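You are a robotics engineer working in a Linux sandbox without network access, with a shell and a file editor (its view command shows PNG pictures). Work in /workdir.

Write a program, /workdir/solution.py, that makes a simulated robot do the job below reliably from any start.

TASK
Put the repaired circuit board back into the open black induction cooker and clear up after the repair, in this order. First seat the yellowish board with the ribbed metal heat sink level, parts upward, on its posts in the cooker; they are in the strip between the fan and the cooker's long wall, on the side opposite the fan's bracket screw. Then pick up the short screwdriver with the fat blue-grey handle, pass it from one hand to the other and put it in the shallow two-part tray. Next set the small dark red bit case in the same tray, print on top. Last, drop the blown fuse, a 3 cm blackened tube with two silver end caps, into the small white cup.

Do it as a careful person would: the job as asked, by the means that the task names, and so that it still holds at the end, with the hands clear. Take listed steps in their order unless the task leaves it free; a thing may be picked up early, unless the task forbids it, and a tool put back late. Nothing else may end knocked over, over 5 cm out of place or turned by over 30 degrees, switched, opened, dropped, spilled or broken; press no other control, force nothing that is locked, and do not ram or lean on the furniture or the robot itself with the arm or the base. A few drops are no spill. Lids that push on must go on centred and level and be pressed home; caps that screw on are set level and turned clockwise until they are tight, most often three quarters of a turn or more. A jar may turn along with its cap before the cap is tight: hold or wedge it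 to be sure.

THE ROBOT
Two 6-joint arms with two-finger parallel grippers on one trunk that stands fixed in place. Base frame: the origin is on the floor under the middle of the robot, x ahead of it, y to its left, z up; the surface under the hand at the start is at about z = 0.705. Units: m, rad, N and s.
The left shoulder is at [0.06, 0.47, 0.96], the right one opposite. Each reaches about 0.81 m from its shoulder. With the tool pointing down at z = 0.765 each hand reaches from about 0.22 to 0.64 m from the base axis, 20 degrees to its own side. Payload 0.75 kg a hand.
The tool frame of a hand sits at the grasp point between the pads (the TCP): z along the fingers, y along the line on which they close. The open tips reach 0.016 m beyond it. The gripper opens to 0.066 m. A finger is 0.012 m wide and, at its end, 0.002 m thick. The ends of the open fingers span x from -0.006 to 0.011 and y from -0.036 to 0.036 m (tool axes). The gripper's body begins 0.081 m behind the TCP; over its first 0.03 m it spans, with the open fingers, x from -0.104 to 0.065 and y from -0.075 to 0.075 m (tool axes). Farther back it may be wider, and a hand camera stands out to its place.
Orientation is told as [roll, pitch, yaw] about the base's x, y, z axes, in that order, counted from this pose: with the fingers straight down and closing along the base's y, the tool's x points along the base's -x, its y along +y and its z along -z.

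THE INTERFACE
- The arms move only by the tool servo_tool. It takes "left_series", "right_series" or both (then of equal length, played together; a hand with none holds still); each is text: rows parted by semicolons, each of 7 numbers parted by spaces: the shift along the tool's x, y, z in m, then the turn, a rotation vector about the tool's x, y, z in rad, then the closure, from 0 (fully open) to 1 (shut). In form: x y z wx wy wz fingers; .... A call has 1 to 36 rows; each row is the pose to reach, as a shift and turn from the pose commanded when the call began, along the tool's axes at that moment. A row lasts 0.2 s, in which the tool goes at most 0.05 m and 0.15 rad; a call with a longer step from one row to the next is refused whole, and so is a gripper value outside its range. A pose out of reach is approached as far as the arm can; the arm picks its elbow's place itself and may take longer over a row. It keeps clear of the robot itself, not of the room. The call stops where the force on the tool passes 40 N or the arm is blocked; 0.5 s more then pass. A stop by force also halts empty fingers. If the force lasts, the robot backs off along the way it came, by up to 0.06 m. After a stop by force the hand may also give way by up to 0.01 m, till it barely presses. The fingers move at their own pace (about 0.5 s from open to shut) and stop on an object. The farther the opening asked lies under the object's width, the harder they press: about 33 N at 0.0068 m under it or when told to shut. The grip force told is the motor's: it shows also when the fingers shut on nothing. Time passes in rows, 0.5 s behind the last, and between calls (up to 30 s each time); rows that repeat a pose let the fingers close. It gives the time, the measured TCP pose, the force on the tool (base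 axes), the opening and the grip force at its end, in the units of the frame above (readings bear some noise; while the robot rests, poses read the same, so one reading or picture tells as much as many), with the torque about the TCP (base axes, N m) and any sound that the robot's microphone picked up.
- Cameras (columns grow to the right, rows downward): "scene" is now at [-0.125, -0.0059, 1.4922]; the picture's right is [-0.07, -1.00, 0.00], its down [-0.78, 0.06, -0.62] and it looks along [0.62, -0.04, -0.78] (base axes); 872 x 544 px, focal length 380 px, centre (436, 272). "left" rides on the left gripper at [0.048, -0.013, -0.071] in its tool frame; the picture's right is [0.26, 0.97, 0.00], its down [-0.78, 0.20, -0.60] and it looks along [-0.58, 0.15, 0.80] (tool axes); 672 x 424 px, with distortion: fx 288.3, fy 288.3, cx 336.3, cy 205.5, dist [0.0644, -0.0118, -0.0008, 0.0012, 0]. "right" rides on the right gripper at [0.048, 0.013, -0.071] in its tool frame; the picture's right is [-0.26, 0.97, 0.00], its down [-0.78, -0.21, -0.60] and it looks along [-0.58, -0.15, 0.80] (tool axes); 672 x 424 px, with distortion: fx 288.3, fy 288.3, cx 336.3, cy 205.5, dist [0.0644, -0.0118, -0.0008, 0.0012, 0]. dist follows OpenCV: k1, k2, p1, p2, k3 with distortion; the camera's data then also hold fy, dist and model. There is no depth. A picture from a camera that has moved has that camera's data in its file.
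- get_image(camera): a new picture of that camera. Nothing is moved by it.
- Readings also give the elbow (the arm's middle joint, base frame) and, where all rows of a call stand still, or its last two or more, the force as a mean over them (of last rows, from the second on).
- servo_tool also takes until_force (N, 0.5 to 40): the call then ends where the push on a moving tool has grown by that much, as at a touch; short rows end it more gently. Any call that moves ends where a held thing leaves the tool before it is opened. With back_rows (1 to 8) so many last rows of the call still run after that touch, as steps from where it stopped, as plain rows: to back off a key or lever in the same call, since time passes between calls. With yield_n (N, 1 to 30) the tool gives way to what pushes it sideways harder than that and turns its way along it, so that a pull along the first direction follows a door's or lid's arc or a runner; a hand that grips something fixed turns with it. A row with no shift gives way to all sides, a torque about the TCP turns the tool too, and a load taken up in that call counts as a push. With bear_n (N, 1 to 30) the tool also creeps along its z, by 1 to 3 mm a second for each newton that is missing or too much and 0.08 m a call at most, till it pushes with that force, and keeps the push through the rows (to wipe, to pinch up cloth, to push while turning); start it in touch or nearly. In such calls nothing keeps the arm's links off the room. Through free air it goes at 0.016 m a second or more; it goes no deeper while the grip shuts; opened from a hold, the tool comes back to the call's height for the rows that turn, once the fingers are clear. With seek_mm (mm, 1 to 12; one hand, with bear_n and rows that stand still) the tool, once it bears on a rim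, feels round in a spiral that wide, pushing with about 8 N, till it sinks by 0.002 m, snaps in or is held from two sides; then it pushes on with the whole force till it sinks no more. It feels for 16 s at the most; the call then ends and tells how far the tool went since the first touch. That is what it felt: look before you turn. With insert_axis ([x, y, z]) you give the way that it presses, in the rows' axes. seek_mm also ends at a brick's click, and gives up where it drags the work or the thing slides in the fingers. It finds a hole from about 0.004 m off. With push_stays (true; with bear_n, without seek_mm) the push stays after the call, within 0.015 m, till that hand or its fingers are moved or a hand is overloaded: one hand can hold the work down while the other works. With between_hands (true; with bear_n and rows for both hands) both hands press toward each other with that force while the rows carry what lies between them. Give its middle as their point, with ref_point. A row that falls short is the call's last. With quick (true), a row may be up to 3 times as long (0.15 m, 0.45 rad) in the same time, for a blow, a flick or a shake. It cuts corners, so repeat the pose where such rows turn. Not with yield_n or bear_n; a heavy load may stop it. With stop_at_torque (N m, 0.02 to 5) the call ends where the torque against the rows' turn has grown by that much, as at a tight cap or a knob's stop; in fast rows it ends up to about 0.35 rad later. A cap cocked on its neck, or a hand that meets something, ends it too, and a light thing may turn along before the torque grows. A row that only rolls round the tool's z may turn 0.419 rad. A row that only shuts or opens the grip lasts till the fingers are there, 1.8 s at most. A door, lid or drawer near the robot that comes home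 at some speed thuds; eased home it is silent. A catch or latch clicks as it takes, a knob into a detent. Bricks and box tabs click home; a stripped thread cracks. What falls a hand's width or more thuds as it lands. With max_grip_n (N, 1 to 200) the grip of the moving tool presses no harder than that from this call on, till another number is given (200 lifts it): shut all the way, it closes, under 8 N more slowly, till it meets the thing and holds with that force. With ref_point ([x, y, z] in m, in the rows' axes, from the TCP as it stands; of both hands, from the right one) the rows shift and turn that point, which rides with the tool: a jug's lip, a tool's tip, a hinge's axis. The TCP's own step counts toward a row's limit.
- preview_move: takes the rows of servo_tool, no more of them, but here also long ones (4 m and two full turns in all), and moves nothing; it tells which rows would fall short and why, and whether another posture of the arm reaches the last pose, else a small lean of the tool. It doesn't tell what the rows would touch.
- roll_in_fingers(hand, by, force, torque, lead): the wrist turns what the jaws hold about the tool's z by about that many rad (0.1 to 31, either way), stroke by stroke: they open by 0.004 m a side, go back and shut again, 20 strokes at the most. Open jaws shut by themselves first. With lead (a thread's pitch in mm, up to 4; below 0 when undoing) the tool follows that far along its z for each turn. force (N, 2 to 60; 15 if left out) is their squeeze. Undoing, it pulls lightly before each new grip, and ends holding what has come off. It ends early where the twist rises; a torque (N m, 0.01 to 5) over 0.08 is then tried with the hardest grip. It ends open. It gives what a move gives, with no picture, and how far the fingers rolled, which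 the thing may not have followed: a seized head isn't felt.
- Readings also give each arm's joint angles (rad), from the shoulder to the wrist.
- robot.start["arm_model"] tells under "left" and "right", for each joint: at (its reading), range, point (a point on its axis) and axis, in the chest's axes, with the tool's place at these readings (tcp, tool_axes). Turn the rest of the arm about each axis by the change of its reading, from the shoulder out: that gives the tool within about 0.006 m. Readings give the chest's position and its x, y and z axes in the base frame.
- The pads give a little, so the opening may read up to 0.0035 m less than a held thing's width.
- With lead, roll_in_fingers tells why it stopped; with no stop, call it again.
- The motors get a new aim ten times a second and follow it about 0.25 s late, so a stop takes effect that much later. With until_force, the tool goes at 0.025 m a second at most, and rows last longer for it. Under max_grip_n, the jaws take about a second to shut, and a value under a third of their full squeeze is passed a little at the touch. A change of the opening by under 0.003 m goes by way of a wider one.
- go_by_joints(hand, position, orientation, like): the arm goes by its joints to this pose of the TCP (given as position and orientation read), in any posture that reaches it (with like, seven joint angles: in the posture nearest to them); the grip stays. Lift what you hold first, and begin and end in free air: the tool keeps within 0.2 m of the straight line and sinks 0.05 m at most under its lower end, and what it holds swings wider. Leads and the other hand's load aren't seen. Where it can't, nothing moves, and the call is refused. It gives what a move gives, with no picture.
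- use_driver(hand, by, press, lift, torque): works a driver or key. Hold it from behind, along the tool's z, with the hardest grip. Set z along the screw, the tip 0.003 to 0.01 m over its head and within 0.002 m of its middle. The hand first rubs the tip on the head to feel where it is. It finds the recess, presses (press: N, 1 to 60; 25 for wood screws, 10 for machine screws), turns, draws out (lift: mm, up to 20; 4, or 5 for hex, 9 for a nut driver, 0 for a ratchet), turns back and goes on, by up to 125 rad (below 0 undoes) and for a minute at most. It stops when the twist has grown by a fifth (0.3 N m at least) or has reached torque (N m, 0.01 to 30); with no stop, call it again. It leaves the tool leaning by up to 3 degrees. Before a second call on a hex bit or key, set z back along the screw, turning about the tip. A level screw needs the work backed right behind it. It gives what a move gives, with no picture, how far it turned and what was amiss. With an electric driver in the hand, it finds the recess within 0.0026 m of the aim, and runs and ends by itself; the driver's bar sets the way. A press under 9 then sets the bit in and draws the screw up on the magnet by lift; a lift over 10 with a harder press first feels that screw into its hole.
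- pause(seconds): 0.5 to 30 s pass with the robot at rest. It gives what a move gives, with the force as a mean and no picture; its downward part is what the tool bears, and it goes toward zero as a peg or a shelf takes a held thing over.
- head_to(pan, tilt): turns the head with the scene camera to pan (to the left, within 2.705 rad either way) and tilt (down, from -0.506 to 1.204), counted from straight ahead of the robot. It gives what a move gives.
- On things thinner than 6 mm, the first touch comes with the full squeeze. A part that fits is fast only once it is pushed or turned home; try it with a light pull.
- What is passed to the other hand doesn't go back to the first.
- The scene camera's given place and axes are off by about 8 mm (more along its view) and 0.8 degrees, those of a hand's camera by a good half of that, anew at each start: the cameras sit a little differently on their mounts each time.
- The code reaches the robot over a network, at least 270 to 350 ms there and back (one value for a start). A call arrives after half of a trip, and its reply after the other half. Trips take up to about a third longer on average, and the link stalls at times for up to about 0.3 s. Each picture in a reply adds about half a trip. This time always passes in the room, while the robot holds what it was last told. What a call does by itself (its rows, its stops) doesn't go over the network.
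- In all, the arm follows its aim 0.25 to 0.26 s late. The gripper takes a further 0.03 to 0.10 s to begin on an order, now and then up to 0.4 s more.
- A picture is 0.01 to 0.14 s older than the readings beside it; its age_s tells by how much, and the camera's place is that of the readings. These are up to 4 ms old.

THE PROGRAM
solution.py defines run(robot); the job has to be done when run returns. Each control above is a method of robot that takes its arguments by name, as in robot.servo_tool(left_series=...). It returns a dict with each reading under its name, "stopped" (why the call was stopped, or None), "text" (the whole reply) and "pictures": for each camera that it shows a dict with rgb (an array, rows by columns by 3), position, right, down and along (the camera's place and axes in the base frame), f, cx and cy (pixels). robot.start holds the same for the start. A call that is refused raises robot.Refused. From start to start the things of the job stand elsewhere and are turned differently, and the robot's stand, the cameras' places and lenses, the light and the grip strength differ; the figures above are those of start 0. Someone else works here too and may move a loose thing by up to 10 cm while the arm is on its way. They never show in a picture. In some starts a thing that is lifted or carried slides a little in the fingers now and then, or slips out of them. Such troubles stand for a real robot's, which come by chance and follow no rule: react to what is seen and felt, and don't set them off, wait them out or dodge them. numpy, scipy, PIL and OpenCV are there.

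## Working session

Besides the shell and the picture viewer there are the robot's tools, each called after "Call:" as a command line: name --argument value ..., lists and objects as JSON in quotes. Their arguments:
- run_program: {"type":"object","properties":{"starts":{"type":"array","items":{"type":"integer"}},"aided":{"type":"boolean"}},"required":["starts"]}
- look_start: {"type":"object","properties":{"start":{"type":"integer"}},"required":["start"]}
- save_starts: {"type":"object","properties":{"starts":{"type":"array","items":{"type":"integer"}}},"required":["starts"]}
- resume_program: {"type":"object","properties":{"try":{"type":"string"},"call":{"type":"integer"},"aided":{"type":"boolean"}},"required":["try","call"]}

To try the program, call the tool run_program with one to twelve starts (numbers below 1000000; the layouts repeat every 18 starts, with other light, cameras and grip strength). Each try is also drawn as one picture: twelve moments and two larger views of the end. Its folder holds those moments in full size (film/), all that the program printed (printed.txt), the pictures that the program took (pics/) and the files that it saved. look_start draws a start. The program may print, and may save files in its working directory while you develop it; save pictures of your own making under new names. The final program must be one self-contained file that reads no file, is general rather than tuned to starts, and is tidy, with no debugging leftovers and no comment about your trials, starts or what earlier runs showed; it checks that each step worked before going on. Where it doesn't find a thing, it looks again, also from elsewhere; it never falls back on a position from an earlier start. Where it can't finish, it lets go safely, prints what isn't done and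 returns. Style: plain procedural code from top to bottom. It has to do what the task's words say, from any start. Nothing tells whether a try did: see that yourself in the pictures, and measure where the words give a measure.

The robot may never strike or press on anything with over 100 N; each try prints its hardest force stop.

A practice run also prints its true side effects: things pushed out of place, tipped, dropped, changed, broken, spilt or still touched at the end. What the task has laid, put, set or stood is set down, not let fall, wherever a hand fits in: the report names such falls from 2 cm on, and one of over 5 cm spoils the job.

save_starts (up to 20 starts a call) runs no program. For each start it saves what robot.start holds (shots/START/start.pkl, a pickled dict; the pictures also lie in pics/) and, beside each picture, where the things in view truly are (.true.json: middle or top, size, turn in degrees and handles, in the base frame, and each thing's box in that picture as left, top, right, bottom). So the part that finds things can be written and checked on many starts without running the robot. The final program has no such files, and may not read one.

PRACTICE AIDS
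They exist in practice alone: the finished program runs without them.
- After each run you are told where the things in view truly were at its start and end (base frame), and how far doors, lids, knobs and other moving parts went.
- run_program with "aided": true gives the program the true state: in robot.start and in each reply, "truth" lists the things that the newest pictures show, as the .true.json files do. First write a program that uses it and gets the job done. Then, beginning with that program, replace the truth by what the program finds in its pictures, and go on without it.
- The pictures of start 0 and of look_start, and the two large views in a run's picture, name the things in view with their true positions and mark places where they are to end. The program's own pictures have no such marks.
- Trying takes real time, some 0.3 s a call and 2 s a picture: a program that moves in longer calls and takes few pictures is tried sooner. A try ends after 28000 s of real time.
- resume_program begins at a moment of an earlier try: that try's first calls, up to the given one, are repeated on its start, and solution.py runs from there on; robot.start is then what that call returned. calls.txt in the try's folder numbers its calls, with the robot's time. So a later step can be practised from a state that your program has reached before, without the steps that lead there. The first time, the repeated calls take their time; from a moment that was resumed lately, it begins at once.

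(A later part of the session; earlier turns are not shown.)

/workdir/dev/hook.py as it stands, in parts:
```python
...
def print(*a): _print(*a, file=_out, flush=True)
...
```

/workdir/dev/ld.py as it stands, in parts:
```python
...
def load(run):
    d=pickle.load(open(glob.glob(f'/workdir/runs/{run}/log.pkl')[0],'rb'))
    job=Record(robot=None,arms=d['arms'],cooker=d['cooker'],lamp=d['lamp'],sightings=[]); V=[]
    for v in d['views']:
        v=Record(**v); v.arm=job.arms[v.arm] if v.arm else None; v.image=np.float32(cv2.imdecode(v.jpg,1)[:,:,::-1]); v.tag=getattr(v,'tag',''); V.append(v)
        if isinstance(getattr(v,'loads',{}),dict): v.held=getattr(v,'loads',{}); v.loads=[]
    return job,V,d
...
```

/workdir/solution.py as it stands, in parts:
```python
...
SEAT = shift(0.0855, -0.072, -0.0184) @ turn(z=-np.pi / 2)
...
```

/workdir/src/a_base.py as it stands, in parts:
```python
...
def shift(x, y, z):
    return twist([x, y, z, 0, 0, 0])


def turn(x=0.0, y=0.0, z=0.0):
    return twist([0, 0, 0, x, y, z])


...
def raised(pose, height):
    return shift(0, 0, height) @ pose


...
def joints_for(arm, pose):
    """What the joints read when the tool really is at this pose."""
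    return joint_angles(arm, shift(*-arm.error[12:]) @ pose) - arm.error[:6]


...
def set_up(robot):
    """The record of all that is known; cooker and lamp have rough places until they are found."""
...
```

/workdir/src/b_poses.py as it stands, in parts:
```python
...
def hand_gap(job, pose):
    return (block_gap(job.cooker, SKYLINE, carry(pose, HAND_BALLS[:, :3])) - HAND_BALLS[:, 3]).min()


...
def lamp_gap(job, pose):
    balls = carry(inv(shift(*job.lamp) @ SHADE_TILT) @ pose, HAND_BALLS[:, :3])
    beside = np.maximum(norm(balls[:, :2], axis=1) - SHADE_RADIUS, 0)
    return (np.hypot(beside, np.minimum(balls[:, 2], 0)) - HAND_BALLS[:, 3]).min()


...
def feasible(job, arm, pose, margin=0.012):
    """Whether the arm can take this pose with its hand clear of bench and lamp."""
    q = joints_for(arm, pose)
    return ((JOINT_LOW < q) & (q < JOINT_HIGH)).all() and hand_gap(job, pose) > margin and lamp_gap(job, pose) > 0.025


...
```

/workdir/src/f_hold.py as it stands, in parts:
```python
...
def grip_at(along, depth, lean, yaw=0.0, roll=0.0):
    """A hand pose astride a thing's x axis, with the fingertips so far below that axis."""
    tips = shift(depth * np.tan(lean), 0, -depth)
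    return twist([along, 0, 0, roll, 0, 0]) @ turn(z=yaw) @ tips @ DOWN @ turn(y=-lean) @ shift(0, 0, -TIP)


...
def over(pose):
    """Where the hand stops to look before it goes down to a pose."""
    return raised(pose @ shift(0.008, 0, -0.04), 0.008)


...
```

```bash
cd /workdir; cat src/g_steps.py src/h_run.py; cat dev/full.py dev/hook.py dev/mk.sh dev/dry.py
```

```text
# ---------------------------------------------------------------- the steps
# A step returns True once it sees its thing in place. Otherwise it has one go at it, from where things stand.

# The board on its posts, in the cooker's frame, with the heat sink toward the fan's end.
SEAT = shift(0.0855, -0.072, -0.0184) @ turn(z=-np.pi / 2)


def board_grip(job, pose, seat):
    """An arm and a grip on the middle capacitor that serve both where the board is and on its posts."""
    ways = []
    for lean, arm in product(np.arange(0.1, 0.8, 0.05), job.arms.values()):
        grip = shift(0.0276, -0.017, 0.012 + 0.005 * lean) @ grip_at(0, 0, lean, np.pi / 2)
        if workable(job, arm, pose @ grip) and workable(job, arm, seat @ grip):
            ways.append((lean + strain(arm, pose @ grip) + strain(arm, seat @ grip), arm, grip))
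    if not ways:
        raise OutOfReach("the board is out of reach")
    return min(ways, key=lambda way: way[0])[1:]


def feel_board(job, arm):
    """Measure how the board lies in the hand, where it may have slid down or tipped."""
    take_reading(job, job.robot.pause(seconds=0.5))
    check_loads(job)
    views, hand, fits = [take_view(job, arm, of_load=True)], where(arm), []
    for sink, tip in product([0, 0.005], [0, -0.14, 0.14]):
        start = raised(hand @ turn(y=tip), -sink) @ arm.load.pose
        score, pose = judge(BOARD, views, start, [0.001, 0.003, 0.003, 0.07, 0.015, 0.015], DARK)
        fits.append((score - 4 * sink - 0.1 * abs(tip), pose))
    score, pose = max(fits, key=lambda fit: fit[0])
    if score > LIKELY:
        arm.load.pose = inv(hand) @ pose


def seat_board(job):
    arm = job.board_arm
    if not arm.load:
        pose = find(job, arm, BOARD)
        if not sum(calibrate(job, view) for view in job.views):
            get_bearings(job)
            pose = find(job, arm, BOARD)
        job.seated = (abs(step_to(job.cooker @ SEAT, pose)) < [0.005, 0.005, 0.003, 0.04, 0.025, 0.05]).all()
        if job.seated:
            return True
        arm, grip = board_grip(job, pose, job.cooker @ SEAT)
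        job.board_arm = arm
        park(job, other(job, arm))
        pick(job, arm, BOARD, grip)
    seat, pose = job.cooker @ SEAT, where(arm) @ arm.load.pose
    carry_to(job, arm, raised(pose, max(seat[2, 3] + 0.05 - pose[2, 3], 0.01)), pace=0.01)
    for height, within in [(0.05, 0.003), (0.036, 0.0015), (0.02, 0.0012), (0.006, 0.0012)]:
        carry_to(job, arm, raised(seat, height), within=within, pace=0.008)
        feel_board(job, arm)
    touch_down(job, arm, raised(seat, -0.002) @ inv(arm.load.pose))
    let_go(job, arm)
    return False


def screwdriver_grips(along, yaws):
    return [grip_at(along, 0.0075 - 0.008 * abs(roll), lean, yaw, roll)
            for lean, yaw, roll in product([0, 0.15, 0.3, 0.45], yaws, np.arange(-3, 4) * 0.15)]


def pick_screwdriver(job, arm, grips):
    """At the cooker's end wall a cable may lie over its butt, so there it is first drawn forward."""
    pick(job, arm, SCREWDRIVER, good_grips(job, arm, SCREWDRIVER, grips)[0])
    butt = where(arm) @ arm.load.pose @ shift(-0.044, 0, 0)
    if 0.155 < carry(inv(job.cooker), butt[:3, 3])[1] < 0.19:
        for ahead in (0.004, 0.024):
            carry_to(job, arm, butt @ turn(y=-0.2) @ shift(0.044 + ahead, 0, 0), pace=0.006)
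    lift(job, arm, 0.025)


def handover_pose(job, grip):
    """Where the screwdriver is passed on: the left hand's pose, and the right one's for this grip."""
    left, right = job.arms["left"], job.arms["right"]
    for z, yaw, x in product([0.81, 0.825, 0.85], [0.15, 0.35, -0.05, 0.55], [0.37, 0.33, 0.41]):
        pose = shift(x, 0.02, z) @ turn(z=yaw)
        giver, taker = pose @ turn(x=-1.15) @ inv(left.load.pose), pose @ turn(x=1.15) @ grip
        if all(feasible(job, arm, hand @ shift(0, 0, -back), margin=0.03)
               for arm, hand in ((left, giver), (right, taker)) for back in (0, 0.08)):
            return giver, taker
    raise OutOfReach("the hands cannot meet")


def hand_over(job, place, grip):
    """Pass the screwdriver to the right hand, which takes it by this grip to lay it at this place in the tray."""
    left, right = job.arms["left"], job.arms["right"]
    giver, taker = handover_pose(job, grip)
    set_fingers(job, right, 0.045)
    travel(job, right, taker @ shift(0, 0, -0.09))
    travel(job, left, giver, within=0.004)
    taker = where(left) @ left.load.pose @ turn(x=2.3) @ grip
    try:
        move(job, right, taker @ shift(0, 0, -0.04), within=0.004, pace=0.012)
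        move(job, right, taker, within=0.0015, pace=0.01)
        take_hold(job, right, SCREWDRIVER, grip, job.last_seen[TRAY.name] @ place @ grip)
    except Setback:
        set_fingers(job, right, 0.045)
        move(job, right, taker @ shift(0, 0, -0.09), within=0.02)
        if left.load:
            put_back(job, left)
        raise
    job.passed, left.load = True, None
    set_fingers(job, left, 0.036)
    move(job, left, where(left) @ shift(0, 0, -0.09), within=0.02, pace=0.015)


def stow_screwdriver(job):
    left, right = job.arms["left"], job.arms["right"]
    if not job.passed:
        if not left.load:
            survey_tray(job, right)
            job.plan = tray_place(job, right, SCREWDRIVER, [grip_at(-0.023, 0.009, 0.15 * k) for k in range(4)])
            find(job, left, SCREWDRIVER)
            pick_screwdriver(job, left, screwdriver_grips(0.006, [0]))
        hand_over(job, *job.plan)
    elif not right.load:
        find(job, right, SCREWDRIVER)
        if rests_in_tray(job, SCREWDRIVER):
            return True
        survey_tray(job, right)
        pick_screwdriver(job, right, screwdriver_grips(-0.018, [0, np.pi]))
    lay_in_tray(job, right)
    return False


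def shows_print(job):
    """Whether the last views of the case show pale letters along the middle of its top."""
    points = carry(job.last_seen[CASE.name], box(np.arange(-15, 15, 0.5), np.arange(-4, 4, 0.5), [0]))
    for view in job.views:
        greens = sample(np.log(view.image[..., 1] + 18), project(view, points)[None])[0][visible(view, points)]
        if len(greens) > 300 and np.percentile(greens, 90) - np.percentile(greens, 25) > 0.25:
            return True
    return False


def stow_case(job):
    arm = job.arms["right"]
    if not arm.load:
        find(job, arm, CASE)
        if rests_in_tray(job, CASE):
            if not shows_print(job):
                raise Trouble("the case lies in the tray, but its print does not show")
            return True
        survey_tray(job, arm)
        _, grip = tray_place(job, arm, CASE, good_grips(job, arm, CASE, CASE_GRIPS))
        pick(job, arm, CASE, grip)
        lift(job, arm, 0.014)
    lay_in_tray(job, arm)
    return False


def cup_pose(job, arm):
    """A hand pose that holds the fuse in the middle of the cup, just under its rim."""
    middle, ways = job.last_seen[CUP.name][:3, 3] - [0, 0, 0.003], []
    for yaw, forward, sideways in product(np.arange(-6, 3) * 0.3, np.arange(9) * 0.1, [0, 0.15, 0.3]):
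        axes = hand_axes(yaw * arm.side, forward, sideways * arm.side)
        pose = placed(axes, middle - carry(axes, arm.load.pose[:3, 3]))
        if workable(job, arm, pose):
            ways.append((forward**2 + 2 * sideways**2 + strain(arm, raised(pose, 0.03)) + 0.03 * abs(yaw + 1)
                         + 20 * max(0.035 - hand_gap(job, pose), 0), pose))
    if not ways:
        raise OutOfReach("the cup is out of reach")
    return min(ways, key=lambda way: way[0])[1]


def dark_on_floor(view, cup):
    """How many square mm of the cup's floor a view shows to be much darker than the rest."""
    floor = plane_grid(shift(*cup) @ shift(0, 0, -0.044), 0.018, CELL)
    at_rim = floor + (view.pose[:3, 3] - floor) * 0.044 / (view.pose[2, 3] - floor[..., 2:])
    seen = (norm((floor - cup)[..., :2], axis=2) < 0.018) & (norm(at_rim - cup, axis=2) < 0.026)
    shades = tones(sample(view.image, project(view, floor)))[..., 0][seen & visible(view, floor)]
    return (shades < np.percentile(shades, 60) - 0.33).sum() if len(shades) > 150 else 0


def fuse_in_cup(job, arm):
    """Look for the fuse on the cup's floor in the last views, and if need be from straight above."""
    cup = job.last_seen[CUP.name][:3, 3]
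    return (any(dark_on_floor(view, cup) > 25 for view in job.views)
            or dark_on_floor(look_at(job, arm, cup - [0, 0, 0.02], 0.2, -2.6 * arm.side, lean=0.4), cup) > 25)


def bin_fuse(job):
    arm = job.arms["left"]
    if not arm.load:
        find(job, arm, CUP)
        if FUSE.name in job.last_seen and fuse_in_cup(job, arm):
            return True
        slope = find(job, arm, FUSE)[2, 0]
        along = 0.006 * np.sign(slope) if abs(slope) > 0.12 else 0
        grips = [grip_at(along, 0.004, lean, yaw, roll)
                 for lean, yaw, roll in product(np.arange(-2, 4) * 0.15, [0, np.pi], [0, -0.25, 0.25])]
        pick(job, arm, FUSE, good_grips(job, arm, FUSE, grips)[0])
        lift(job, arm, 0.018)
    travel(job, arm, over(cup_pose(job, arm)), within=0.006)
    if confirm(job, arm, CUP):
        goal = cup_pose(job, arm)
        move(job, arm, raised(goal, 0.022), within=0.004, pace=0.012)
        move(job, arm, goal, within=0.004, pace=0.008)
        let_go(job, arm)
    else:
        find(job, arm, CUP)
    return False


# ---------------------------------------------------------------- the job

STEPS = [(seat_board, "seating the board"), (stow_screwdriver, "passing the screwdriver into the tray"),
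         (stow_case, "setting the bit case in the tray"), (bin_fuse, "dropping the fuse into the cup")]


def draw_back(job):
    """Take empty hands away from whatever they were at."""
    for arm in job.arms.values():
        if not arm.load and tip_gap(job, arm, where(arm)) < 0.015:
            let_go(job, arm)


def clear_hands(job):
    """Set down what the hands still hold, and take them away from the bench."""
    draw_back(job)
    for arm in job.arms.values():
        if arm.load:
            put_back(job, arm)
        park(job, arm)
    return True


def see_through(job, step, name):
    """Repeat a step until it finds its work done. Returns whether it did."""
    reason = "it did not come right in eight goes"
    for _ in range(8):
        try:
            draw_back(job)
            if step(job):
                return True
        except Setback as setback:
            print(f"Another go at {name}: {setback}.")
        except (Trouble, job.robot.Refused) as trouble:
            reason = trouble
            break
    print(f"Not done: {name}, because {reason}.")
    return False


def run(robot):
    job = set_up(robot)
    job.board_arm = job.arms["right"]
    if see_through(job, get_bearings, "getting the bearings"):
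        for step, name in STEPS:
            if not see_through(job, step, name):
                see_through(job, clear_hands, "letting go")
    else:
        print("Not done:", ", ".join(name for _, name in STEPS) + ".")
    see_through(job, clear_hands, "clearing the hands")
_run, _see, _take_hold, _tray_place = run, see_through, take_hold, tray_place
T0 = _time.time()
def see_through(job, step):
    print('== %s v%d %.0fs cpu %.0f' % (step.__name__, len(DEV.views), _time.time() - T0, _time.process_time())); _see(job, step)
def take_hold(job, arm, thing, grip, width, force=200):
    try: _take_hold(job, arm, thing, grip, width, force)
    finally: print(' hold', arm.name[0], thing.name, 'v%d open %.1f' % (len(DEV.views), arm.opening * 1e3))
def tray_place(job, arm, thing, grips):
    W = _tray_place(job, arm, thing, grips); p, g = W; DEV.notes.append(('place', thing.name, job.tray_room, p, g))
    print(' place', '%.0f %.0f %.0f yaw %.0f roll %.2f pitch %.2f lean %.2f' % (*p[:3, 3] * 1e3, np.degrees(heading(p[:3, 0])), np.arcsin(p[2, 1]), np.arcsin(p[2, 0]), tilt_of(g @ DOWN))); return W
def run(robot):
    DEV.loud = 1
    try: _run(robot); take_view(DEV.job)
    except Trouble as e: print('TROUBLE', e); _print('TROUBLE', e); take_view(DEV.job)
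    except Exception:
        import traceback; print(traceback.format_exc()); _print('CRASH', traceback.format_exc()[-300:])
    finally: keep(); print('%.0fs cpu %.0f' % (_time.time() - T0, _time.process_time()))


# ======================= dev hooks
import pickle as _pk, time as _time
DEV = Record(views=[], moves=[], truth={}, job=None, notes=[], calls=0, reads=[], t=0, was={}, inhand={})
_print, _out = print, open('dev.txt', 'w')
def print(*a): _print(*a, file=_out, flush=True)
_take_reading = take_reading
def take_reading(job, r):
    _take_reading(job, r); DEV.t = r['time']
    DEV.reads.append((r['time'], len(DEV.views), {h: (a.q.copy(), r[h + '_ft_force'], r[h + '_wrist_torque'], r[h + '_opening'], r[h + '_grasp_force']) for h, a in job.arms.items()}, r['stopped']))
    for line in r['text'].split('\n'):
        if any(w in line.lower() for w in ('sound', 'heard', 'thud', 'click')): print('  SOUND t%.0f' % DEV.t, line[:120])
def watch(job, v):
    held = {NAMES[n][0]: h for h, (n, p) in v.held.items()}
    for n, t in v.truth.items():
        if 'centre' not in t or n in ('stiff wire offcut', 'capacitor'): continue
        c = np.array(t['centre']); w = DEV.was.get(n)
        if n in held:
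            a = job.arms[held[n]]; P = job.cooker @ inv(true_cooker()) @ shift(*c); name = a.load.thing.name
            mine = where(a) @ a.load.pose @ shift(0, 0, -NAMES[name][1])
            print('  held', held[n][0], name, 'v%d' % v.n, 'true-mine (tool) %.1f %.1f %.1f' % tuple((P - mine)[:3, 3] @ where(a)[:3, :3] * 1e3), 'yaw %.0f/%.0f tilt %.0f/%.0f' % (t['yaw'], np.degrees(heading(mine[:3, 0])), t['tilt'], np.degrees(tilt_of(mine))))
            DEV.was[n] = None; continue
        if w is not None and (norm(c - w[0]) > 0.0035 or abs((t.get('yaw', 0) - w[1] + 180) % 360 - 180) > 6) and 'lead' not in n and 'cord' not in n:
            print('  MOVED', n, 'v%d-%d' % (w[2], v.n), (c - w[0]).round(3), 'yaw %.0f' % (t.get('yaw', 0) - w[1]), 'tilt', t.get('tilt'))
        DEV.was[n] = (c, t.get('yaw', 0), v.n)
def _truth(r):
    for t in (r.get('truth') or []): DEV.truth[t['name']] = t
_take_view, _follow, _set_up = take_view, follow, set_up
def set_up(robot):
    DEV.job = _set_up(robot); _truth(robot.start)
    get = robot.get_image
    def get_image(**k):
        r = get(**k); _truth(r); DEV.now = {t['name']: t for t in (r.get('truth') or [])}; return r
    try: robot.get_image = get_image
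    except Exception as e: print('no hook', e)
    return DEV.job
def take_view(job, arm=None, of_load=False):
    v = _take_view(job, arm, of_load); v.load_solids = v.loads; v.t = DEV.t; v.n = len(DEV.views); v.truth = dict(getattr(DEV, 'now', {}))
    v.held = {h: (a.load.thing.name, a.load.pose.copy()) for h, a in job.arms.items() if a.load}; v.errors = {h: a.error.copy() for h, a in job.arms.items()}; v.cooker = job.cooker
    v.state = {h: (a.q.copy(), a.opening) for h, a in job.arms.items()}
    v.jpg = cv2.imencode('.jpg', np.uint8(v.image)[:, :, ::-1], [cv2.IMWRITE_JPEG_QUALITY, 98, cv2.IMWRITE_JPEG_SAMPLING_FACTOR, cv2.IMWRITE_JPEG_SAMPLING_FACTOR_444])[1]
    DEV.views.append(v)
    try: watch(job, v)
    except Exception as e: print('watch failed', repr(e))
    return v
def follow(job, arm, path, free=True):
    q = arm.q.copy(); s = _follow(job, arm, path, free)
    DEV.moves.append((arm.name, len(path), q, path[-1], arm.q.copy(), joint_angles(arm, arm.command), arm.sag.copy(), s, len(DEV.views)))
    if s: print('stop: v%d' % len(DEV.views), s[:110], arm.q.round(2))
    return s
def keep():
    vs = [{k: (x.name if k == 'arm' and x else x) for k, x in vars(v).items() if k not in ('image', 'hands')} for v in DEV.views]
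    j = DEV.job
    for a in j.arms.values(): a.load = None
    _pk.dump(dict(views=vs, moves=DEV.moves, reads=DEV.reads, truth=DEV.truth, arms=j.arms, cooker=j.cooker, lamp=j.lamp, notes=DEV.notes, last=j.last_seen, true=true_cooker()), open('log.pkl', 'wb'))
NAMES = {'board': ('cooker circuit board', -0.0117), 'screwdriver': ('stubby screwdriver', 0), 'fuse': ('blackened fuse', 0), 'bit case': ('dark red bit case', 0.008), 'tray': ('sorting tray', 0.011), 'cup': ('parts washing cup', 0.025)}
def true_cooker():
    T = DEV.truth
    if not hasattr(DEV, 'ck'):
        c = np.array(T['induction cooker base']['centre']) if 'induction cooker base' in T else DEV.job.cooker[:3, 3]
        DEV.ck = shift(0.4026 + round((c[0] - 0.4) / 0.05) * 0.05, 0.084 + round((c[1] - 0.084) / 0.05) * 0.05, 0.735) @ turn(z=np.radians(2))
    return DEV.ck
def versus(thing, pose):
    n, dz = NAMES[thing.name]; t = getattr(DEV, 'now', {}).get(n)
    if not t or pose is None: return '[?]'
    P = DEV.job.cooker @ inv(true_cooker()) @ shift(*t['centre']) @ turn(z=np.radians(t['yaw'])) @ shift(0, 0, dz)
    s = 360 / thing.symmetry if thing.symmetry else 1e-9
    return '[%.1f %.1f %.1f %.0f t%d]' % (*((pose - P)[:3, 3] * 1e3), (np.degrees(heading(pose[:3, 0]) - heading(P[:3, 0])) + s / 2) % s - s / 2, t['tilt'])
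def mm(six): return '(%.1f %.1f %.1f|%.1f %.1f %.1f)' % (*(six[:3] * 1e3), *np.degrees(six[3:]))
_fits_near = fits_near
def fits_near(job, thing, views, plane, reach, swing=np.pi):
    F = _fits_near(job, thing, views, plane, reach, swing)
    DEV.notes.append(('fit', thing.name, [v.n for v in views], plane, reach, F, [v.pose for v in views]))
    if thing.name in NAMES and getattr(DEV, 'loud', 0): print(' fit', thing.name, [v.n for v in views], *['%.2f' % f[0] for f in F[:2]], versus(thing, F[0][1]))
    return F
#!/bin/bash
cd /workdir; cat src/[a-y]_*.py dev/hook.py $1 > solution.py; python -c "import ast;ast.parse(open('/workdir/solution.py').read())"
"""kinematic dry run on the true places of all layouts"""
exec(open('/workdir/dev/ld.py').read())
import json
class Refused(Exception): pass
class Bot:
    Refused=Refused
def dry(s,lamp_dx=0):
    global job,T,send,take_view,sight,confirm,calibrate,feel_board,find_cooker,clutter,shows_print,fuse_in_cup,fits_near,log
    bot=Bot(); bot.start=pickle.load(open(f'/workdir/shots/{s}/start.pkl','rb')); T={}
    for f in glob.glob(f'/workdir/shots/{s}/pics/*.true.json'):
        for t in json.load(open(f))['things']: T[t['name']]=t
    c=np.array(T['cooker circuit board']['centre'])-[0.048,-0.113,0]; ck=shift(c[0]+.0046,c[1],.735)@turn(z=.035)
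    P=lambda n,dz: shift(*T[n]['centre'])@shift(0,0,dz)@turn(z=np.radians(T[n]['yaw']))
    W={'tray':P('sorting tray',0.011),'cup':P('parts washing cup',0.025),'board':P('cooker circuit board',-.0117),'bit case':P('dark red bit case',0.008),
       'screwdriver':shift(c[0]-0.026,c[1]+0.134,0.717)@turn(z=np.radians(-88)),'fuse':shift(c[0]-0.02,c[1]+0.055,0.716)@turn(z=-1.5)@turn(y=-0.3)}
    log=Record(rows=0,worst={},tag='',out='%2d'%s,views=0); held={}
    def note(k,v):
        if v<log.worst.get(k,(9,''))[0]: log.worst[k]=(v,log.tag)
    def send(job,arm,poses,**o):
        trav=any(f.name=='travel' for f in __import__('traceback').extract_stack()[-3:])
        for i,p in enumerate(poses):
            if not o: arm.q=joint_angles(arm,p); arm.q=arm.q+arm.sag*0
            h=where(arm); log.rows+=1
            if trav and 0<i<len(poses)-1: note('tip',tip_gap(job,arm,h))
            note('hand',hand_gap(job,h)); note('lamp',lamp_gap(job,h)); note('elbow',arm.q[2]/10); note('apart',hands_apart(h,where(other(job,arm))))
            if arm.load and arm.load.thing is not SCREWDRIVER: note('-'+arm.load.thing.name[:4],0.705-carry(h@arm.load.pose,arm.load.thing.points)[:,2].min())
        log.rows+=4; arm.command=poses[-1]; arm.opening=(1-arm.closure)*0.066
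        if arm.load: W[arm.load.thing.name]=where(arm)@arm.load.pose; arm.opening=arm.load.least_opening+0.005
    def take_view(job,arm=None,of_load=False):
        log.views+=1; return Record(pose=where(arm)@arm.mount) if arm else None
    def sight(job,arm,thing,place,yaws):
        log.tag='look '+thing.name; p=W[thing.name]; a=look_at(job,arm,p[:3,3],look_distance(thing),yaws[0]); b=look_at(job,arm,p[:3,3],look_distance(thing),yaws[1],earlier=a); job.views=[a,b]
        note('par',angle_between(a.pose[:3,3]-p[:3,3],b.pose[:3,3]-p[:3,3])/10); log.tag=thing.name
        return p if thing in(BOARD,FUSE) else shift(*p[:3,3])@turn(z=heading(p[:3,0]))
    def confirm(*a): log.views+=1; return True
    def calibrate(*a): return 3
    def feel_board(*a): log.views+=1
    def fits_near(job,thing,*a): return [(1,W[thing.name])]
    def find_cooker(job):
        for a in job.arms.values(): park(job,a)
        job.lamp=np.r_[c[:2]+[0.207+lamp_dx,-0.305],1.001]; job.scene=None; log.tag='survey'; return ck
    def clutter(views,plane,half,bg):
        g=plane_grid(plane,half,CELL); l=carry(inv(W['screwdriver']),g); return (abs(l[...,0])<0.044)&(norm(l[...,1:],axis=2)<0.012)
    def shows_print(job): return True
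    def fuse_in_cup(job,arm):
        cup=W['cup'][:3,3]; v=look_at(job,arm,cup-[0,0,0.02],0.2,-2.6*arm.side,lean=0.4); log.out+=' steep %.2f'%angle_between(v.pose[:3,3]-cup,np.array([0,0,1.])); return True
    job=set_up(bot); job.board_arm=job.arms['right']
    for a in job.arms.values(): a.sag*=0
    for step,name in [(get_bearings,'b')]+STEPS: see_through(job,step,name)
    print(log.out,'| %.0fs %dv'%(log.rows*0.2,log.views),' '.join('%s %.0f(%s)'%(k,v*1e3,t[:9]) for k,(v,t) in log.worst.items()),flush=True)
JOINT_PLAY*=0; JOINT_SAG*=0
_th,_sd=take_hold,set_down
def take_hold(job,arm,thing,grip,resting):
    global set_fingers
    sf=set_fingers; set_fingers=lambda job,arm,*a,**k:(setattr(arm,'opening',grip_width(thing,grip)),setattr(arm,'closure',1))
    _th(job,arm,thing,grip,resting); set_fingers=sf; log.out+=' %s:%s%.2f'%(thing.name[:2],arm.name[0],tilt_of(where(arm)@DOWN))
def set_down(job,arm,goal):
    p=inv(job.last_seen['tray'])@goal@arm.load.pose; log.out+='[%.0f %.0f y%.0f t%.2f]'%(*p[:2,3]*1e3,np.degrees(heading(p[:3,0])),tilt_of(goal@DOWN)); _sd(job,arm,goal)
for s in eval(sys.argv[1]): dry(s,float(sys.argv[2]))
```

```bash
cd /workdir; cat dev/ld.py; cat > dev/t1.py <<'E'
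exec(open('/workdir/dev/ld.py').read())
import json
class Bot: pass
for s in (8,6,5):
    bot=Bot(); bot.start=pickle.load(open(f'/workdir/shots/{s}/start.pkl','rb')); T={}
    for f in glob.glob(f'/workdir/shots/{s}/pics/*.true.json'):
        for t in json.load(open(f))['things']: T[t['name']]=t
    c=np.array(T['cooker circuit board']['centre'])-[0.048,-0.113,0]; ck=shift(c[0]+.0046,c[1],.735)@turn(z=.035)
    P=lambda n,dz: shift(*T[n]['centre'])@shift(0,0,dz)@turn(z=np.radians(T[n]['yaw']))
    job=set_up(bot); job.cooker=ck; job.lamp=np.r_[c[:2]+[0.207,-0.305],1.001]
    pose=P('cooker circuit board',-.0117); seat=ck@SEAT
    print(s,pose[:3,3],seat[:3,3],job.lamp)
    for arm in job.arms.values():
      for lean in np.arange(0.1,0.95,0.1):
        grip = shift(0.0276, -0.017, 0.012 + 0.005 * lean) @ grip_at(0, 0, lean, np.pi / 2)
        o=[]
        for p in (pose@grip,over(pose@grip),seat@grip,raised(seat@grip,0.05),over(seat@grip)):
            q=joints_for(arm,p); o.append('%s e%.2f w%.2f h%3.0f l%3.0f'%('+' if feasible(job,arm,p) else '-',q[2],q[4],hand_gap(job,p)*1e3,lamp_gap(job,p)*1e3))
        print(arm.name[0],'%.1f'%lean,' | '.join(o))
E
timeout 100 python dev/t1.py
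```

```text
import glob,pickle,sys,os,time
exec(''.join(open(f).read() for f in sorted(glob.glob('/workdir/src/[a-y]_*.py'))))
np.set_printoptions(precision=2,suppress=True,linewidth=200)
def load(run):
    d=pickle.load(open(glob.glob(f'/workdir/runs/{run}/log.pkl')[0],'rb'))
    job=Record(robot=None,arms=d['arms'],cooker=d['cooker'],lamp=d['lamp'],sightings=[]); V=[]
    for v in d['views']:
        v=Record(**v); v.arm=job.arms[v.arm] if v.arm else None; v.image=np.float32(cv2.imdecode(v.jpg,1)[:,:,::-1]); v.tag=getattr(v,'tag',''); V.append(v)
        if isinstance(getattr(v,'loads',{}),dict): v.held=getattr(v,'loads',{}); v.loads=[]
    return job,V,d
def reaim(job,v):
    v.hands=[(job.arms[h],q,o) for h,(q,o) in v.state.items()]
    aim_view(v)
def bgr(v,g=1): return np.ascontiguousarray(np.uint8(255*(np.clip(v.image if hasattr(v,'image') else v,0,255)/255)**g)[:,:,::-1])
def tile(ims,cols,path='/workdir/dev/v.png',scale=1):
    ims=list(ims); H=max(i.shape[0] for i in ims); W=max(i.shape[1] for i in ims)
    ims=[cv2.copyMakeBorder(i,0,H-i.shape[0],0,W-i.shape[1],0) for i in ims]
    while len(ims)%cols: ims.append(0*ims[0])
    out=np.vstack([np.hstack(ims[i:i+cols]) for i in range(0,len(ims),cols)])
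    cv2.imwrite(path,cv2.resize(out,None,fx=scale,fy=scale,interpolation=cv2.INTER_AREA if scale<1 else cv2.INTER_CUBIC))
def label(im,t): cv2.putText(im,str(t),(3,16),0,0.55,(0,255,255),2); return im
def loadcal(name):
    d=pickle.load(open(f'/workdir/dev/cal_{name}.pkl','rb'))
    job=Record(robot=None,arms=d['arms'],cooker=d['cooker'],lamp=d['lamp'],sightings=[]); V=[]
    for v in d['views']:
        v=Record(**v); v.arm=job.arms[v.arm] if v.arm else None; v.image=np.float32(cv2.imdecode(v.jpg,1)[:,:,::-1]); v.tag=getattr(v,'tag',''); v.loads=[]; reaim(job,v); V.append(v)
    return job,V,d
def rect(v,pose,hx,hy,cell,g=0.7,grid=0.01):
    xs=np.arange(-hx,hx,cell); ys=np.arange(hy,-hy,-cell); x,y=np.meshgrid(xs,ys)
    im=bgr(cv2.remap(v.image,np.float32(project(v,carry(pose,np.dstack([x,y,0*x])))),None,cv2.INTER_CUBIC),g)
    if grid:
        for a in np.arange(-20,21)*grid:
            if abs(a)<hx: cv2.putText(im,'%d'%round(a*1e3),(int((a+hx)/cell)-8,im.shape[0]-3),0,0.35,(0,255,255))
            for b in np.arange(-20,21)*grid:
                if abs(a)<hx and abs(b)<hy: cv2.drawMarker(im,(int(round((a+hx)/cell)),int(round((hy-b)/cell))),(0,255,0),cv2.MARKER_CROSS,3)
    return im
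def tpose(job,d,n,dz=0):
    t=d['truth'][n]; return job.cooker@inv(d['true'])@shift(*t['centre'])@turn(z=np.radians(t['yaw']))@shift(0,0,dz)
8 [0.55 0.02 0.74] [0.59 0.07 0.72] [ 0.71 -0.17  1.  ]
l 0.1 - e0.20 w1.50 h 91 l131 | - e0.20 w1.57 h138 l105 | - e0.20 w1.47 h 63 l138 | - e0.20 w1.55 h 94 l123 | - e0.20 w1.55 h102 l130
l 0.2 - e0.20 w1.40 h 85 l133 | - e0.44 w1.35 h131 l114 | - e0.20 w1.40 h 58 l150 | - e0.20 w1.48 h108 l135 | - e0.20 w1.47 h103 l145
l 0.3 - e0.59 w1.10 h 79 l138 | + e0.80 w1.07 h123 l126 | - e0.20 w1.33 h 51 l163 | - e0.20 w1.41 h101 l138 | - e0.20 w1.40 h 95 l147
l 0.4 + e0.83 w0.88 h 72 l145 | + e1.02 w0.87 h113 l140 | - e0.20 w1.26 h 44 l172 | - e0.20 w1.33 h 94 l140 | - e0.53 w1.17 h 86 l152
l 0.5 + e1.00 w0.70 h 63 l153 | + e1.18 w0.69 h103 l155 | - e0.45 w1.07 h 36 l174 | - e0.48 w1.13 h 86 l143 | + e0.75 w1.01 h 75 l158
l 0.6 + e1.13 w0.54 h 55 l164 | + e1.31 w0.53 h 91 l172 | - e0.66 w0.92 h 27 l178 | + e0.69 w0.98 h 77 l148 | + e0.89 w0.90 h 64 l167
l 0.7 + e1.24 w0.42 h 45 l176 | + e1.42 w0.41 h 79 l189 | - e0.78 w0.84 h 18 l183 | + e0.82 w0.89 h 68 l154 | + e1.00 w0.83 h 51 l177
l 0.8 + e1.32 w0.35 h 35 l189 | + e1.51 w0.35 h 66 l206 | - e0.87 w0.79 h  8 l190 | + e0.91 w0.83 h 58 l161 | + e1.07 w0.79 h 38 l188
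l 0.9 + e1.39 w0.35 h 25 l203 | + e1.58 w0.38 h 52 l223 | - e0.92 w0.78 h -3 l198 | + e0.98 w0.80 h 47 l170 | + e1.12 w0.79 h 24 l201
r 0.1 - e0.20 w1.56 h 91 l131 | - e0.20 w1.63 h138 l105 | - e0.20 w1.48 h 63 l138 | - e0.20 w1.55 h 94 l123 | - e0.20 w1.54 h102 l130
r 0.2 - e0.20 w1.53 h 85 l133 | - e0.20 w1.61 h131 l114 | - e0.20 w1.40 h 58 l150 | - e0.20 w1.47 h108 l135 | - e0.20 w1.47 h103 l145
r 0.3 - e0.20 w1.51 h 79 l138 | - e0.20 w1.59 h123 l126 | - e0.20 w1.33 h 51 l163 | - e0.20 w1.40 h101 l138 | - e0.20 w1.40 h 95 l147
r 0.4 - e0.20 w1.49 h 72 l145 | - e0.20 w1.57 h113 l140 | - e0.20 w1.26 h 44 l172 | - e0.20 w1.33 h 94 l140 | - e0.20 w1.33 h 86 l152
r 0.5 - e0.20 w1.48 h 63 l153 | - e0.20 w1.55 h103 l155 | - e0.20 w1.19 h 36 l174 | - e0.20 w1.26 h 86 l143 | - e0.20 w1.26 h 75 l158
r 0.6 - e0.20 w1.47 h 55 l164 | - e0.20 w1.54 h 91 l172 | - e0.20 w1.13 h 27 l178 | - e0.20 w1.20 h 77 l148 | - e0.20 w1.20 h 64 l167
r 0.7 - e0.20 w1.46 h 45 l176 | - e0.20 w1.53 h 79 l189 | - e0.20 w1.07 h 18 l183 | - e0.20 w1.14 h 68 l154 | - e0.20 w1.14 h 51 l177
r 0.8 - e0.20 w1.46 h 35 l189 | - e0.20 w1.53 h 66 l206 | - e0.20 w1.02 h  8 l190 | - e0.20 w1.08 h 58 l161 | - e0.51 w0.97 h 38 l188
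r 0.9 - e0.20 w1.46 h 25 l203 | - e0.20 w1.53 h 52 l223 | - e0.20 w0.98 h -3 l198 | - e0.20 w1.04 h 47 l170 | - e0.64 w0.91 h 24 l201
6 [ 0.55 -0.08  0.74] [ 0.59 -0.03  0.72] [ 0.71 -0.27  1.  ]
l 0.1 - e0.20 w1.50 h 91 l131 | - e0.20 w1.56 h138 l105 | - e0.20 w1.48 h 63 l138 | - e0.20 w1.55 h 94 l123 | - e0.20 w1.55 h102 l130
l 0.2 - e0.20 w1.41 h 85 l133 | - e0.20 w1.47 h131 l114 | - e0.20 w1.42 h 58 l150 | - e0.20 w1.49 h108 l135 | - e0.20 w1.48 h103 l145
l 0.3 - e0.20 w1.31 h 79 l138 | - e0.20 w1.38 h123 l126 | - e0.20 w1.35 h 51 l163 | - e0.20 w1.42 h101 l138 | - e0.20 w1.42 h 95 l147
l 0.4 - e0.20 w1.22 h 72 l145 | - e0.20 w1.28 h113 l140 | - e0.20 w1.29 h 44 l172 | - e0.20 w1.36 h 94 l140 | - e0.20 w1.36 h 86 l152
l 0.5 - e0.20 w1.12 h 63 l153 | - e0.20 w1.19 h103 l155 | - e0.20 w1.24 h 36 l174 | - e0.20 w1.30 h 86 l143 | - e0.20 w1.30 h 75 l158
l 0.6 - e0.20 w1.02 h 55 l164 | - e0.57 w0.91 h 91 l172 | - e0.20 w1.18 h 27 l178 | - e0.20 w1.25 h 77 l148 | - e0.20 w1.25 h 64 l167
l 0.7 - e0.20 w0.93 h 45 l176 | + e0.80 w0.72 h 79 l189 | - e0.20 w1.14 h 18 l183 | - e0.20 w1.20 h 68 l154 | - e0.20 w1.20 h 51 l177
l 0.8 - e0.60 w0.67 h 35 l189 | + e0.95 w0.59 h 66 l206 | - e0.20 w1.10 h  8 l190 | - e0.20 w1.15 h 58 l161 | - e0.20 w1.16 h 38 l188
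l 0.9 - e0.74 w0.56 h 25 l203 | + e1.06 w0.52 h 52 l223 | - e0.20 w1.07 h -3 l198 | - e0.20 w1.12 h 47 l170 | - e0.20 w1.13 h 24 l201
r 0.1 + e0.75 w1.27 h 91 l131 | + e0.77 w1.35 h138 l105 | - e0.20 w1.47 h 63 l138 | - e0.20 w1.54 h 94 l123 | - e0.20 w1.54 h102 l130
r 0.2 + e0.84 w1.20 h 85 l133 | + e0.87 w1.27 h131 l114 | - e0.20 w1.39 h 58 l150 | - e0.20 w1.46 h108 l135 | - e0.20 w1.46 h103 l145
r 0.3 + e0.91 w1.14 h 79 l138 | + e0.95 w1.20 h123 l126 | - e0.20 w1.30 h 51 l163 | - e0.20 w1.38 h101 l138 | + e0.64 w1.16 h 95 l147
r 0.4 + e0.97 w1.09 h 72 l145 | + e1.01 w1.16 h113 l140 | - e0.64 w1.01 h 44 l172 | + e0.65 w1.09 h 94 l140 | + e0.86 w0.98 h 86 l152
r 0.5 + e1.01 w1.07 h 63 l153 | + e1.06 w1.13 h103 l155 | + e0.82 w0.86 h 36 l174 | + e0.83 w0.93 h 86 l143 | + e1.01 w0.84 h 75 l158
r 0.6 + e1.05 w1.06 h 55 l164 | + e1.10 w1.12 h 91 l172 | + e0.94 w0.75 h 27 l178 | + e0.96 w0.81 h 77 l148 | + e1.13 w0.74 h 64 l167
r 0.7 + e1.07 w1.07 h 45 l176 | + e1.12 w1.13 h 79 l189 | + e1.03 w0.67 h 18 l183 | + e1.06 w0.73 h 68 l154 | + e1.22 w0.68 h 51 l177
r 0.8 + e1.09 w1.09 h 35 l189 | + e1.14 w1.15 h 66 l206 | - e1.11 w0.64 h  8 l190 | + e1.14 w0.68 h 58 l161 | + e1.29 w0.65 h 38 l188
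r 0.9 + e1.09 w1.12 h 25 l203 | + e1.14 w1.18 h 52 l223 | - e1.16 w0.64 h -3 l198 | + e1.20 w0.66 h 47 l170 | + e1.34 w0.67 h 24 l201
5 [0.5  0.02 0.74] [0.54 0.07 0.72] [ 0.66 -0.17  1.  ]
l 0.1 - e0.47 w1.36 h 91 l131 | + e0.62 w1.36 h138 l105 | - e0.20 w1.48 h 63 l138 | - e0.20 w1.56 h 94 l123 | - e0.20 w1.55 h102 l130
l 0.2 + e0.78 w1.11 h 85 l133 | + e0.90 w1.13 h131 l114 | - e0.23 w1.39 h 58 l150 | - e0.20 w1.49 h108 l135 | - e0.57 w1.30 h103 l145
l 0.3 + e0.97 w0.92 h 79 l138 | + e1.09 w0.94 h123 l126 | - e0.62 w1.13 h 51 l163 | + e0.62 w1.21 h101 l138 | + e0.79 w1.13 h 95 l147
l 0.4 + e1.11 w0.76 h 72 l145 | + e1.25 w0.77 h113 l140 | + e0.79 w0.99 h 44 l172 | + e0.80 w1.07 h 94 l140 | + e0.94 w1.00 h 86 l152
l 0.5 + e1.23 w0.61 h 63 l153 | + e1.38 w0.62 h103 l155 | + e0.91 w0.89 h 36 l174 | + e0.92 w0.96 h 86 l143 | + e1.05 w0.90 h 75 l158
l 0.6 + e1.34 w0.48 h 55 l164 | + e1.49 w0.50 h 91 l172 | + e1.00 w0.82 h 27 l178 | + e1.02 w0.88 h 77 l148 | + e1.15 w0.83 h 64 l167
l 0.7 + e1.42 w0.40 h 45 l176 | + e1.58 w0.41 h 79 l189 | + e1.07 w0.78 h 18 l183 | + e1.10 w0.83 h 68 l154 | + e1.22 w0.80 h 51 l177
l 0.8 + e1.49 w0.38 h 35 l189 | + e1.66 w0.40 h 66 l206 | - e1.12 w0.77 h  8 l190 | + e1.16 w0.80 h 58 l161 | + e1.27 w0.79 h 38 l188
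l 0.9 + e1.55 w0.42 h 25 l203 | + e1.72 w0.45 h 52 l223 | - e1.16 w0.78 h -3 l198 | + e1.20 w0.81 h 47 l170 | + e1.31 w0.82 h 24 l201
r 0.1 - e0.20 w1.57 h 91 l131 | - e0.20 w1.64 h138 l105 | - e0.20 w1.48 h 63 l138 | - e0.20 w1.55 h 94 l123 | - e0.20 w1.55 h102 l130
r 0.2 - e0.20 w1.55 h 85 l133 | - e0.20 w1.63 h131 l114 | - e0.20 w1.41 h 58 l150 | - e0.20 w1.48 h108 l135 | - e0.20 w1.48 h103 l145
r 0.3 - e0.20 w1.53 h 79 l138 | - e0.20 w1.61 h123 l126 | - e0.20 w1.34 h 51 l163 | - e0.20 w1.42 h101 l138 | - e0.20 w1.41 h 95 l147
r 0.4 - e0.20 w1.52 h 72 l145 | - e0.20 w1.60 h113 l140 | - e0.20 w1.28 h 44 l172 | - e0.20 w1.35 h 94 l140 | - e0.20 w1.35 h 86 l152
r 0.5 - e0.20 w1.51 h 63 l153 | - e0.20 w1.59 h103 l155 | - e0.20 w1.22 h 36 l174 | - e0.20 w1.29 h 86 l143 | - e0.37 w1.21 h 75 l158
r 0.6 - e0.20 w1.51 h 55 l164 | - e0.31 w1.54 h 91 l172 | - e0.20 w1.16 h 27 l178 | - e0.20 w1.23 h 77 l148 | - e0.63 w1.04 h 64 l167
r 0.7 - e0.20 w1.50 h 45 l176 | - e0.31 w1.54 h 79 l189 | - e0.44 w1.01 h 18 l183 | - e0.51 w1.05 h 68 l154 | + e0.77 w0.95 h 51 l177
r 0.8 - e0.20 w1.51 h 35 l189 | - e0.23 w1.57 h 66 l206 | - e0.59 w0.93 h  8 l190 | - e0.66 w0.96 h 58 l161 | + e0.86 w0.90 h 38 l188
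r 0.9 - e0.20 w1.52 h 25 l203 | - e0.20 w1.59 h 52 l223 | - e0.67 w0.89 h -3 l198 | + e0.75 w0.92 h 47 l170 | + e0.92 w0.89 h 24 l201
```

```bash
cd /workdir; grep -n "JOINT_HIGH\|JOINT_LOW" src_old/*.py | head; python - <<'E'
import pickle,numpy as np
s=pickle.load(open('/workdir/shots/8/start.pkl','rb'))
for k,v in s['arm_model']['left'].items():
    print(k,v)
E
ls runs; grep -n -A22 "def board_grip" src_old/*.py
```

```text
src_old/a_base.py:103:JOINT_LOW = np.array([-3.0, -1.7, 0.62, -2.9, 0.2, -2.9])
src_old/a_base.py:104:JOINT_HIGH = np.array([3.0, 1.18, 2.9, 2.9, 2.1, 2.9])
src_old/b_poses.py:35:    return ((JOINT_LOW < q) & (q < JOINT_HIGH)).all() and heights.min() > lowest and lamp_gap(job, pose) > 0.025
at [0.71873, 0.17523, 0.0, 1.52961, -0.00122, 1.44653, 0.71576]
range [[-3.05433, 3.05433], [-1.81514, 1.22173], [0.0, 0.0], [0.03491, 3.10669], [-3.05433, 3.05433], [-1.8326, 2.19911], [-3.05433, 3.05433]]
point [[0.06, 0.47, -0.048], [0.06, 0.47, 0.0], [0.06, 0.47, 0.0], [0.1435, 0.397, 0.285], [0.2927, 0.2665, 0.2583], [0.3673, 0.2012, 0.245], [0.3666, 0.202, 0.1402]]
axis [[0.0, 0.0, -1.0], [0.6584, 0.7527, 0.0], [0.0, 0.0, 0.0], [0.6584, 0.7527, 0.0], [-0.7459, 0.6525, 0.1336], [0.6585, 0.7526, 0.0011], [0.0065, -0.0072, 1.0]]
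slides [False, False, False, False, False, False, False]
tcp [0.366, 0.2027, 0.0452]
tool_axes [[-1.0, 0.0022, 0.0057], [0.0022, 1.0, 0.0072], [-0.0057, 0.0072, -1.0]]
002_start0
003_start2
004_start2
005_start1
005_start13
005_start14
006_start0
007_start0
007_start8
008_start29
008_start35
008_start4
008_start49
008_start6
008_start8
009_start0
009_start8
010_start0
010_start8
011_start108
011_start112
011_start114
011_start116
011_start119
011_start125
012_start108
012_start112
012_start114
012_start116
012_start119
012_start125
src_old/g_steps.py:10:def board_grip(job, pose, seat):
src_old/g_steps.py-11-    """An arm and a grip on the middle capacitor that serve both where the board is and on its posts."""
src_old/g_steps.py-12-    ways = []
src_old/g_steps.py-13-    for lean, arm in product(np.arange(0.1, 0.8, 0.05), job.arms.values()):
src_old/g_steps.py-14-        grip = grip_at([0.0276, -0.017, 0.013], np.pi / 2, lean)
src_old/g_steps.py-15-        if workable(job, arm, pose @ grip) and workable(job, arm, seat @ grip):
src_old/g_steps.py-16-            ways.append((lean + strain(arm, pose @ grip) + strain(arm, seat @ grip), arm, grip))
src_old/g_steps.py-17-    if not ways:
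src_old/g_steps.py-18-        raise OutOfReach("the board is out of reach")
src_old/g_steps.py-19-    return min(ways, key=lambda way: way[0])[1:]
src_old/g_steps.py-20-
src_old/g_steps.py-21-
src_old/g_steps.py-22-def feel_board(job, arm):
src_old/g_steps.py-23-    """Measure how the board lies in the hand."""
src_old/g_steps.py-24-    take_reading(job, job.robot.pause(seconds=0.5))
src_old/g_steps.py-25-    score, pose = judge(BOARD, [take_view(job, arm, of_load=True)], where(arm) @ arm.load.pose, [0.003] * 3 + [0.05] * 3, DARK)
src_old/g_steps.py-26-    if score > LIKELY:
src_old/g_steps.py-27-        arm.load.pose = inv(where(arm)) @ pose
src_old/g_steps.py-28-
src_old/g_steps.py-29-
src_old/g_steps.py-30-def seat_board(job):
src_old/g_steps.py-31-    pose = find(job, job.board_arm, BOARD)
src_old/g_steps.py-32-    seat = job.cooker @ SEAT
```

```bash
cd /workdir; cat >> dev/t1.py <<'E'
    if s==8:
      arm=job.arms['left']
      for lean in np.arange(0.55,0.85,0.05):
        grip = shift(0.0276, -0.017, 0.012 + 0.005 * lean) @ grip_at(0, 0, lean, np.pi / 2)
        print('%.2f'%lean,joints_for(arm,seat@grip).round(3), hand_gap(job,seat@grip))
E
timeout 100 python dev/t1.py | grep '^0\.'; python - <<'E'
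exec(open('/workdir/dev/ld.py').read())
job,V,d=load('010_start8')
print(max((m[4][1],m[0],m[-1],m[4].round(2).tolist(),m[5].round(2).tolist()) for m in d['moves']))
print({h:a.error[:6].round(3) for h,a in job.arms.items()})
E
```

```text
0.55 [-0.83  1.26  0.57  0.5   0.99 -1.07] 0.03149162499230887
0.60 [-0.84  1.23  0.66  0.57  0.93 -1.15] 0.027025992647829927
0.65 [-0.85  1.21  0.73  0.66  0.88 -1.23] 0.022409326790979983
0.70 [-0.86  1.19  0.78  0.74  0.84 -1.32] 0.017653791551890646
0.75 [-0.87  1.18  0.83  0.84  0.81 -1.41] 0.01277189816182736
0.80 [-0.88  1.18  0.87  0.93  0.79 -1.5 ] 0.007776473681626622
(np.float64(1.198947987604617), 'right', 78, [0.67, 1.2, 0.61, 0.01, 0.37, -1.94], [0.68, 1.2, 0.61, -0.0, 0.35, -1.94])
{'left': array([-0.01,  0.01, -0.01,  0.03,  0.02, -0.03]), 'right': array([ 0.01,  0.  , -0.01, -0.01,  0.01,  0.03])}
```

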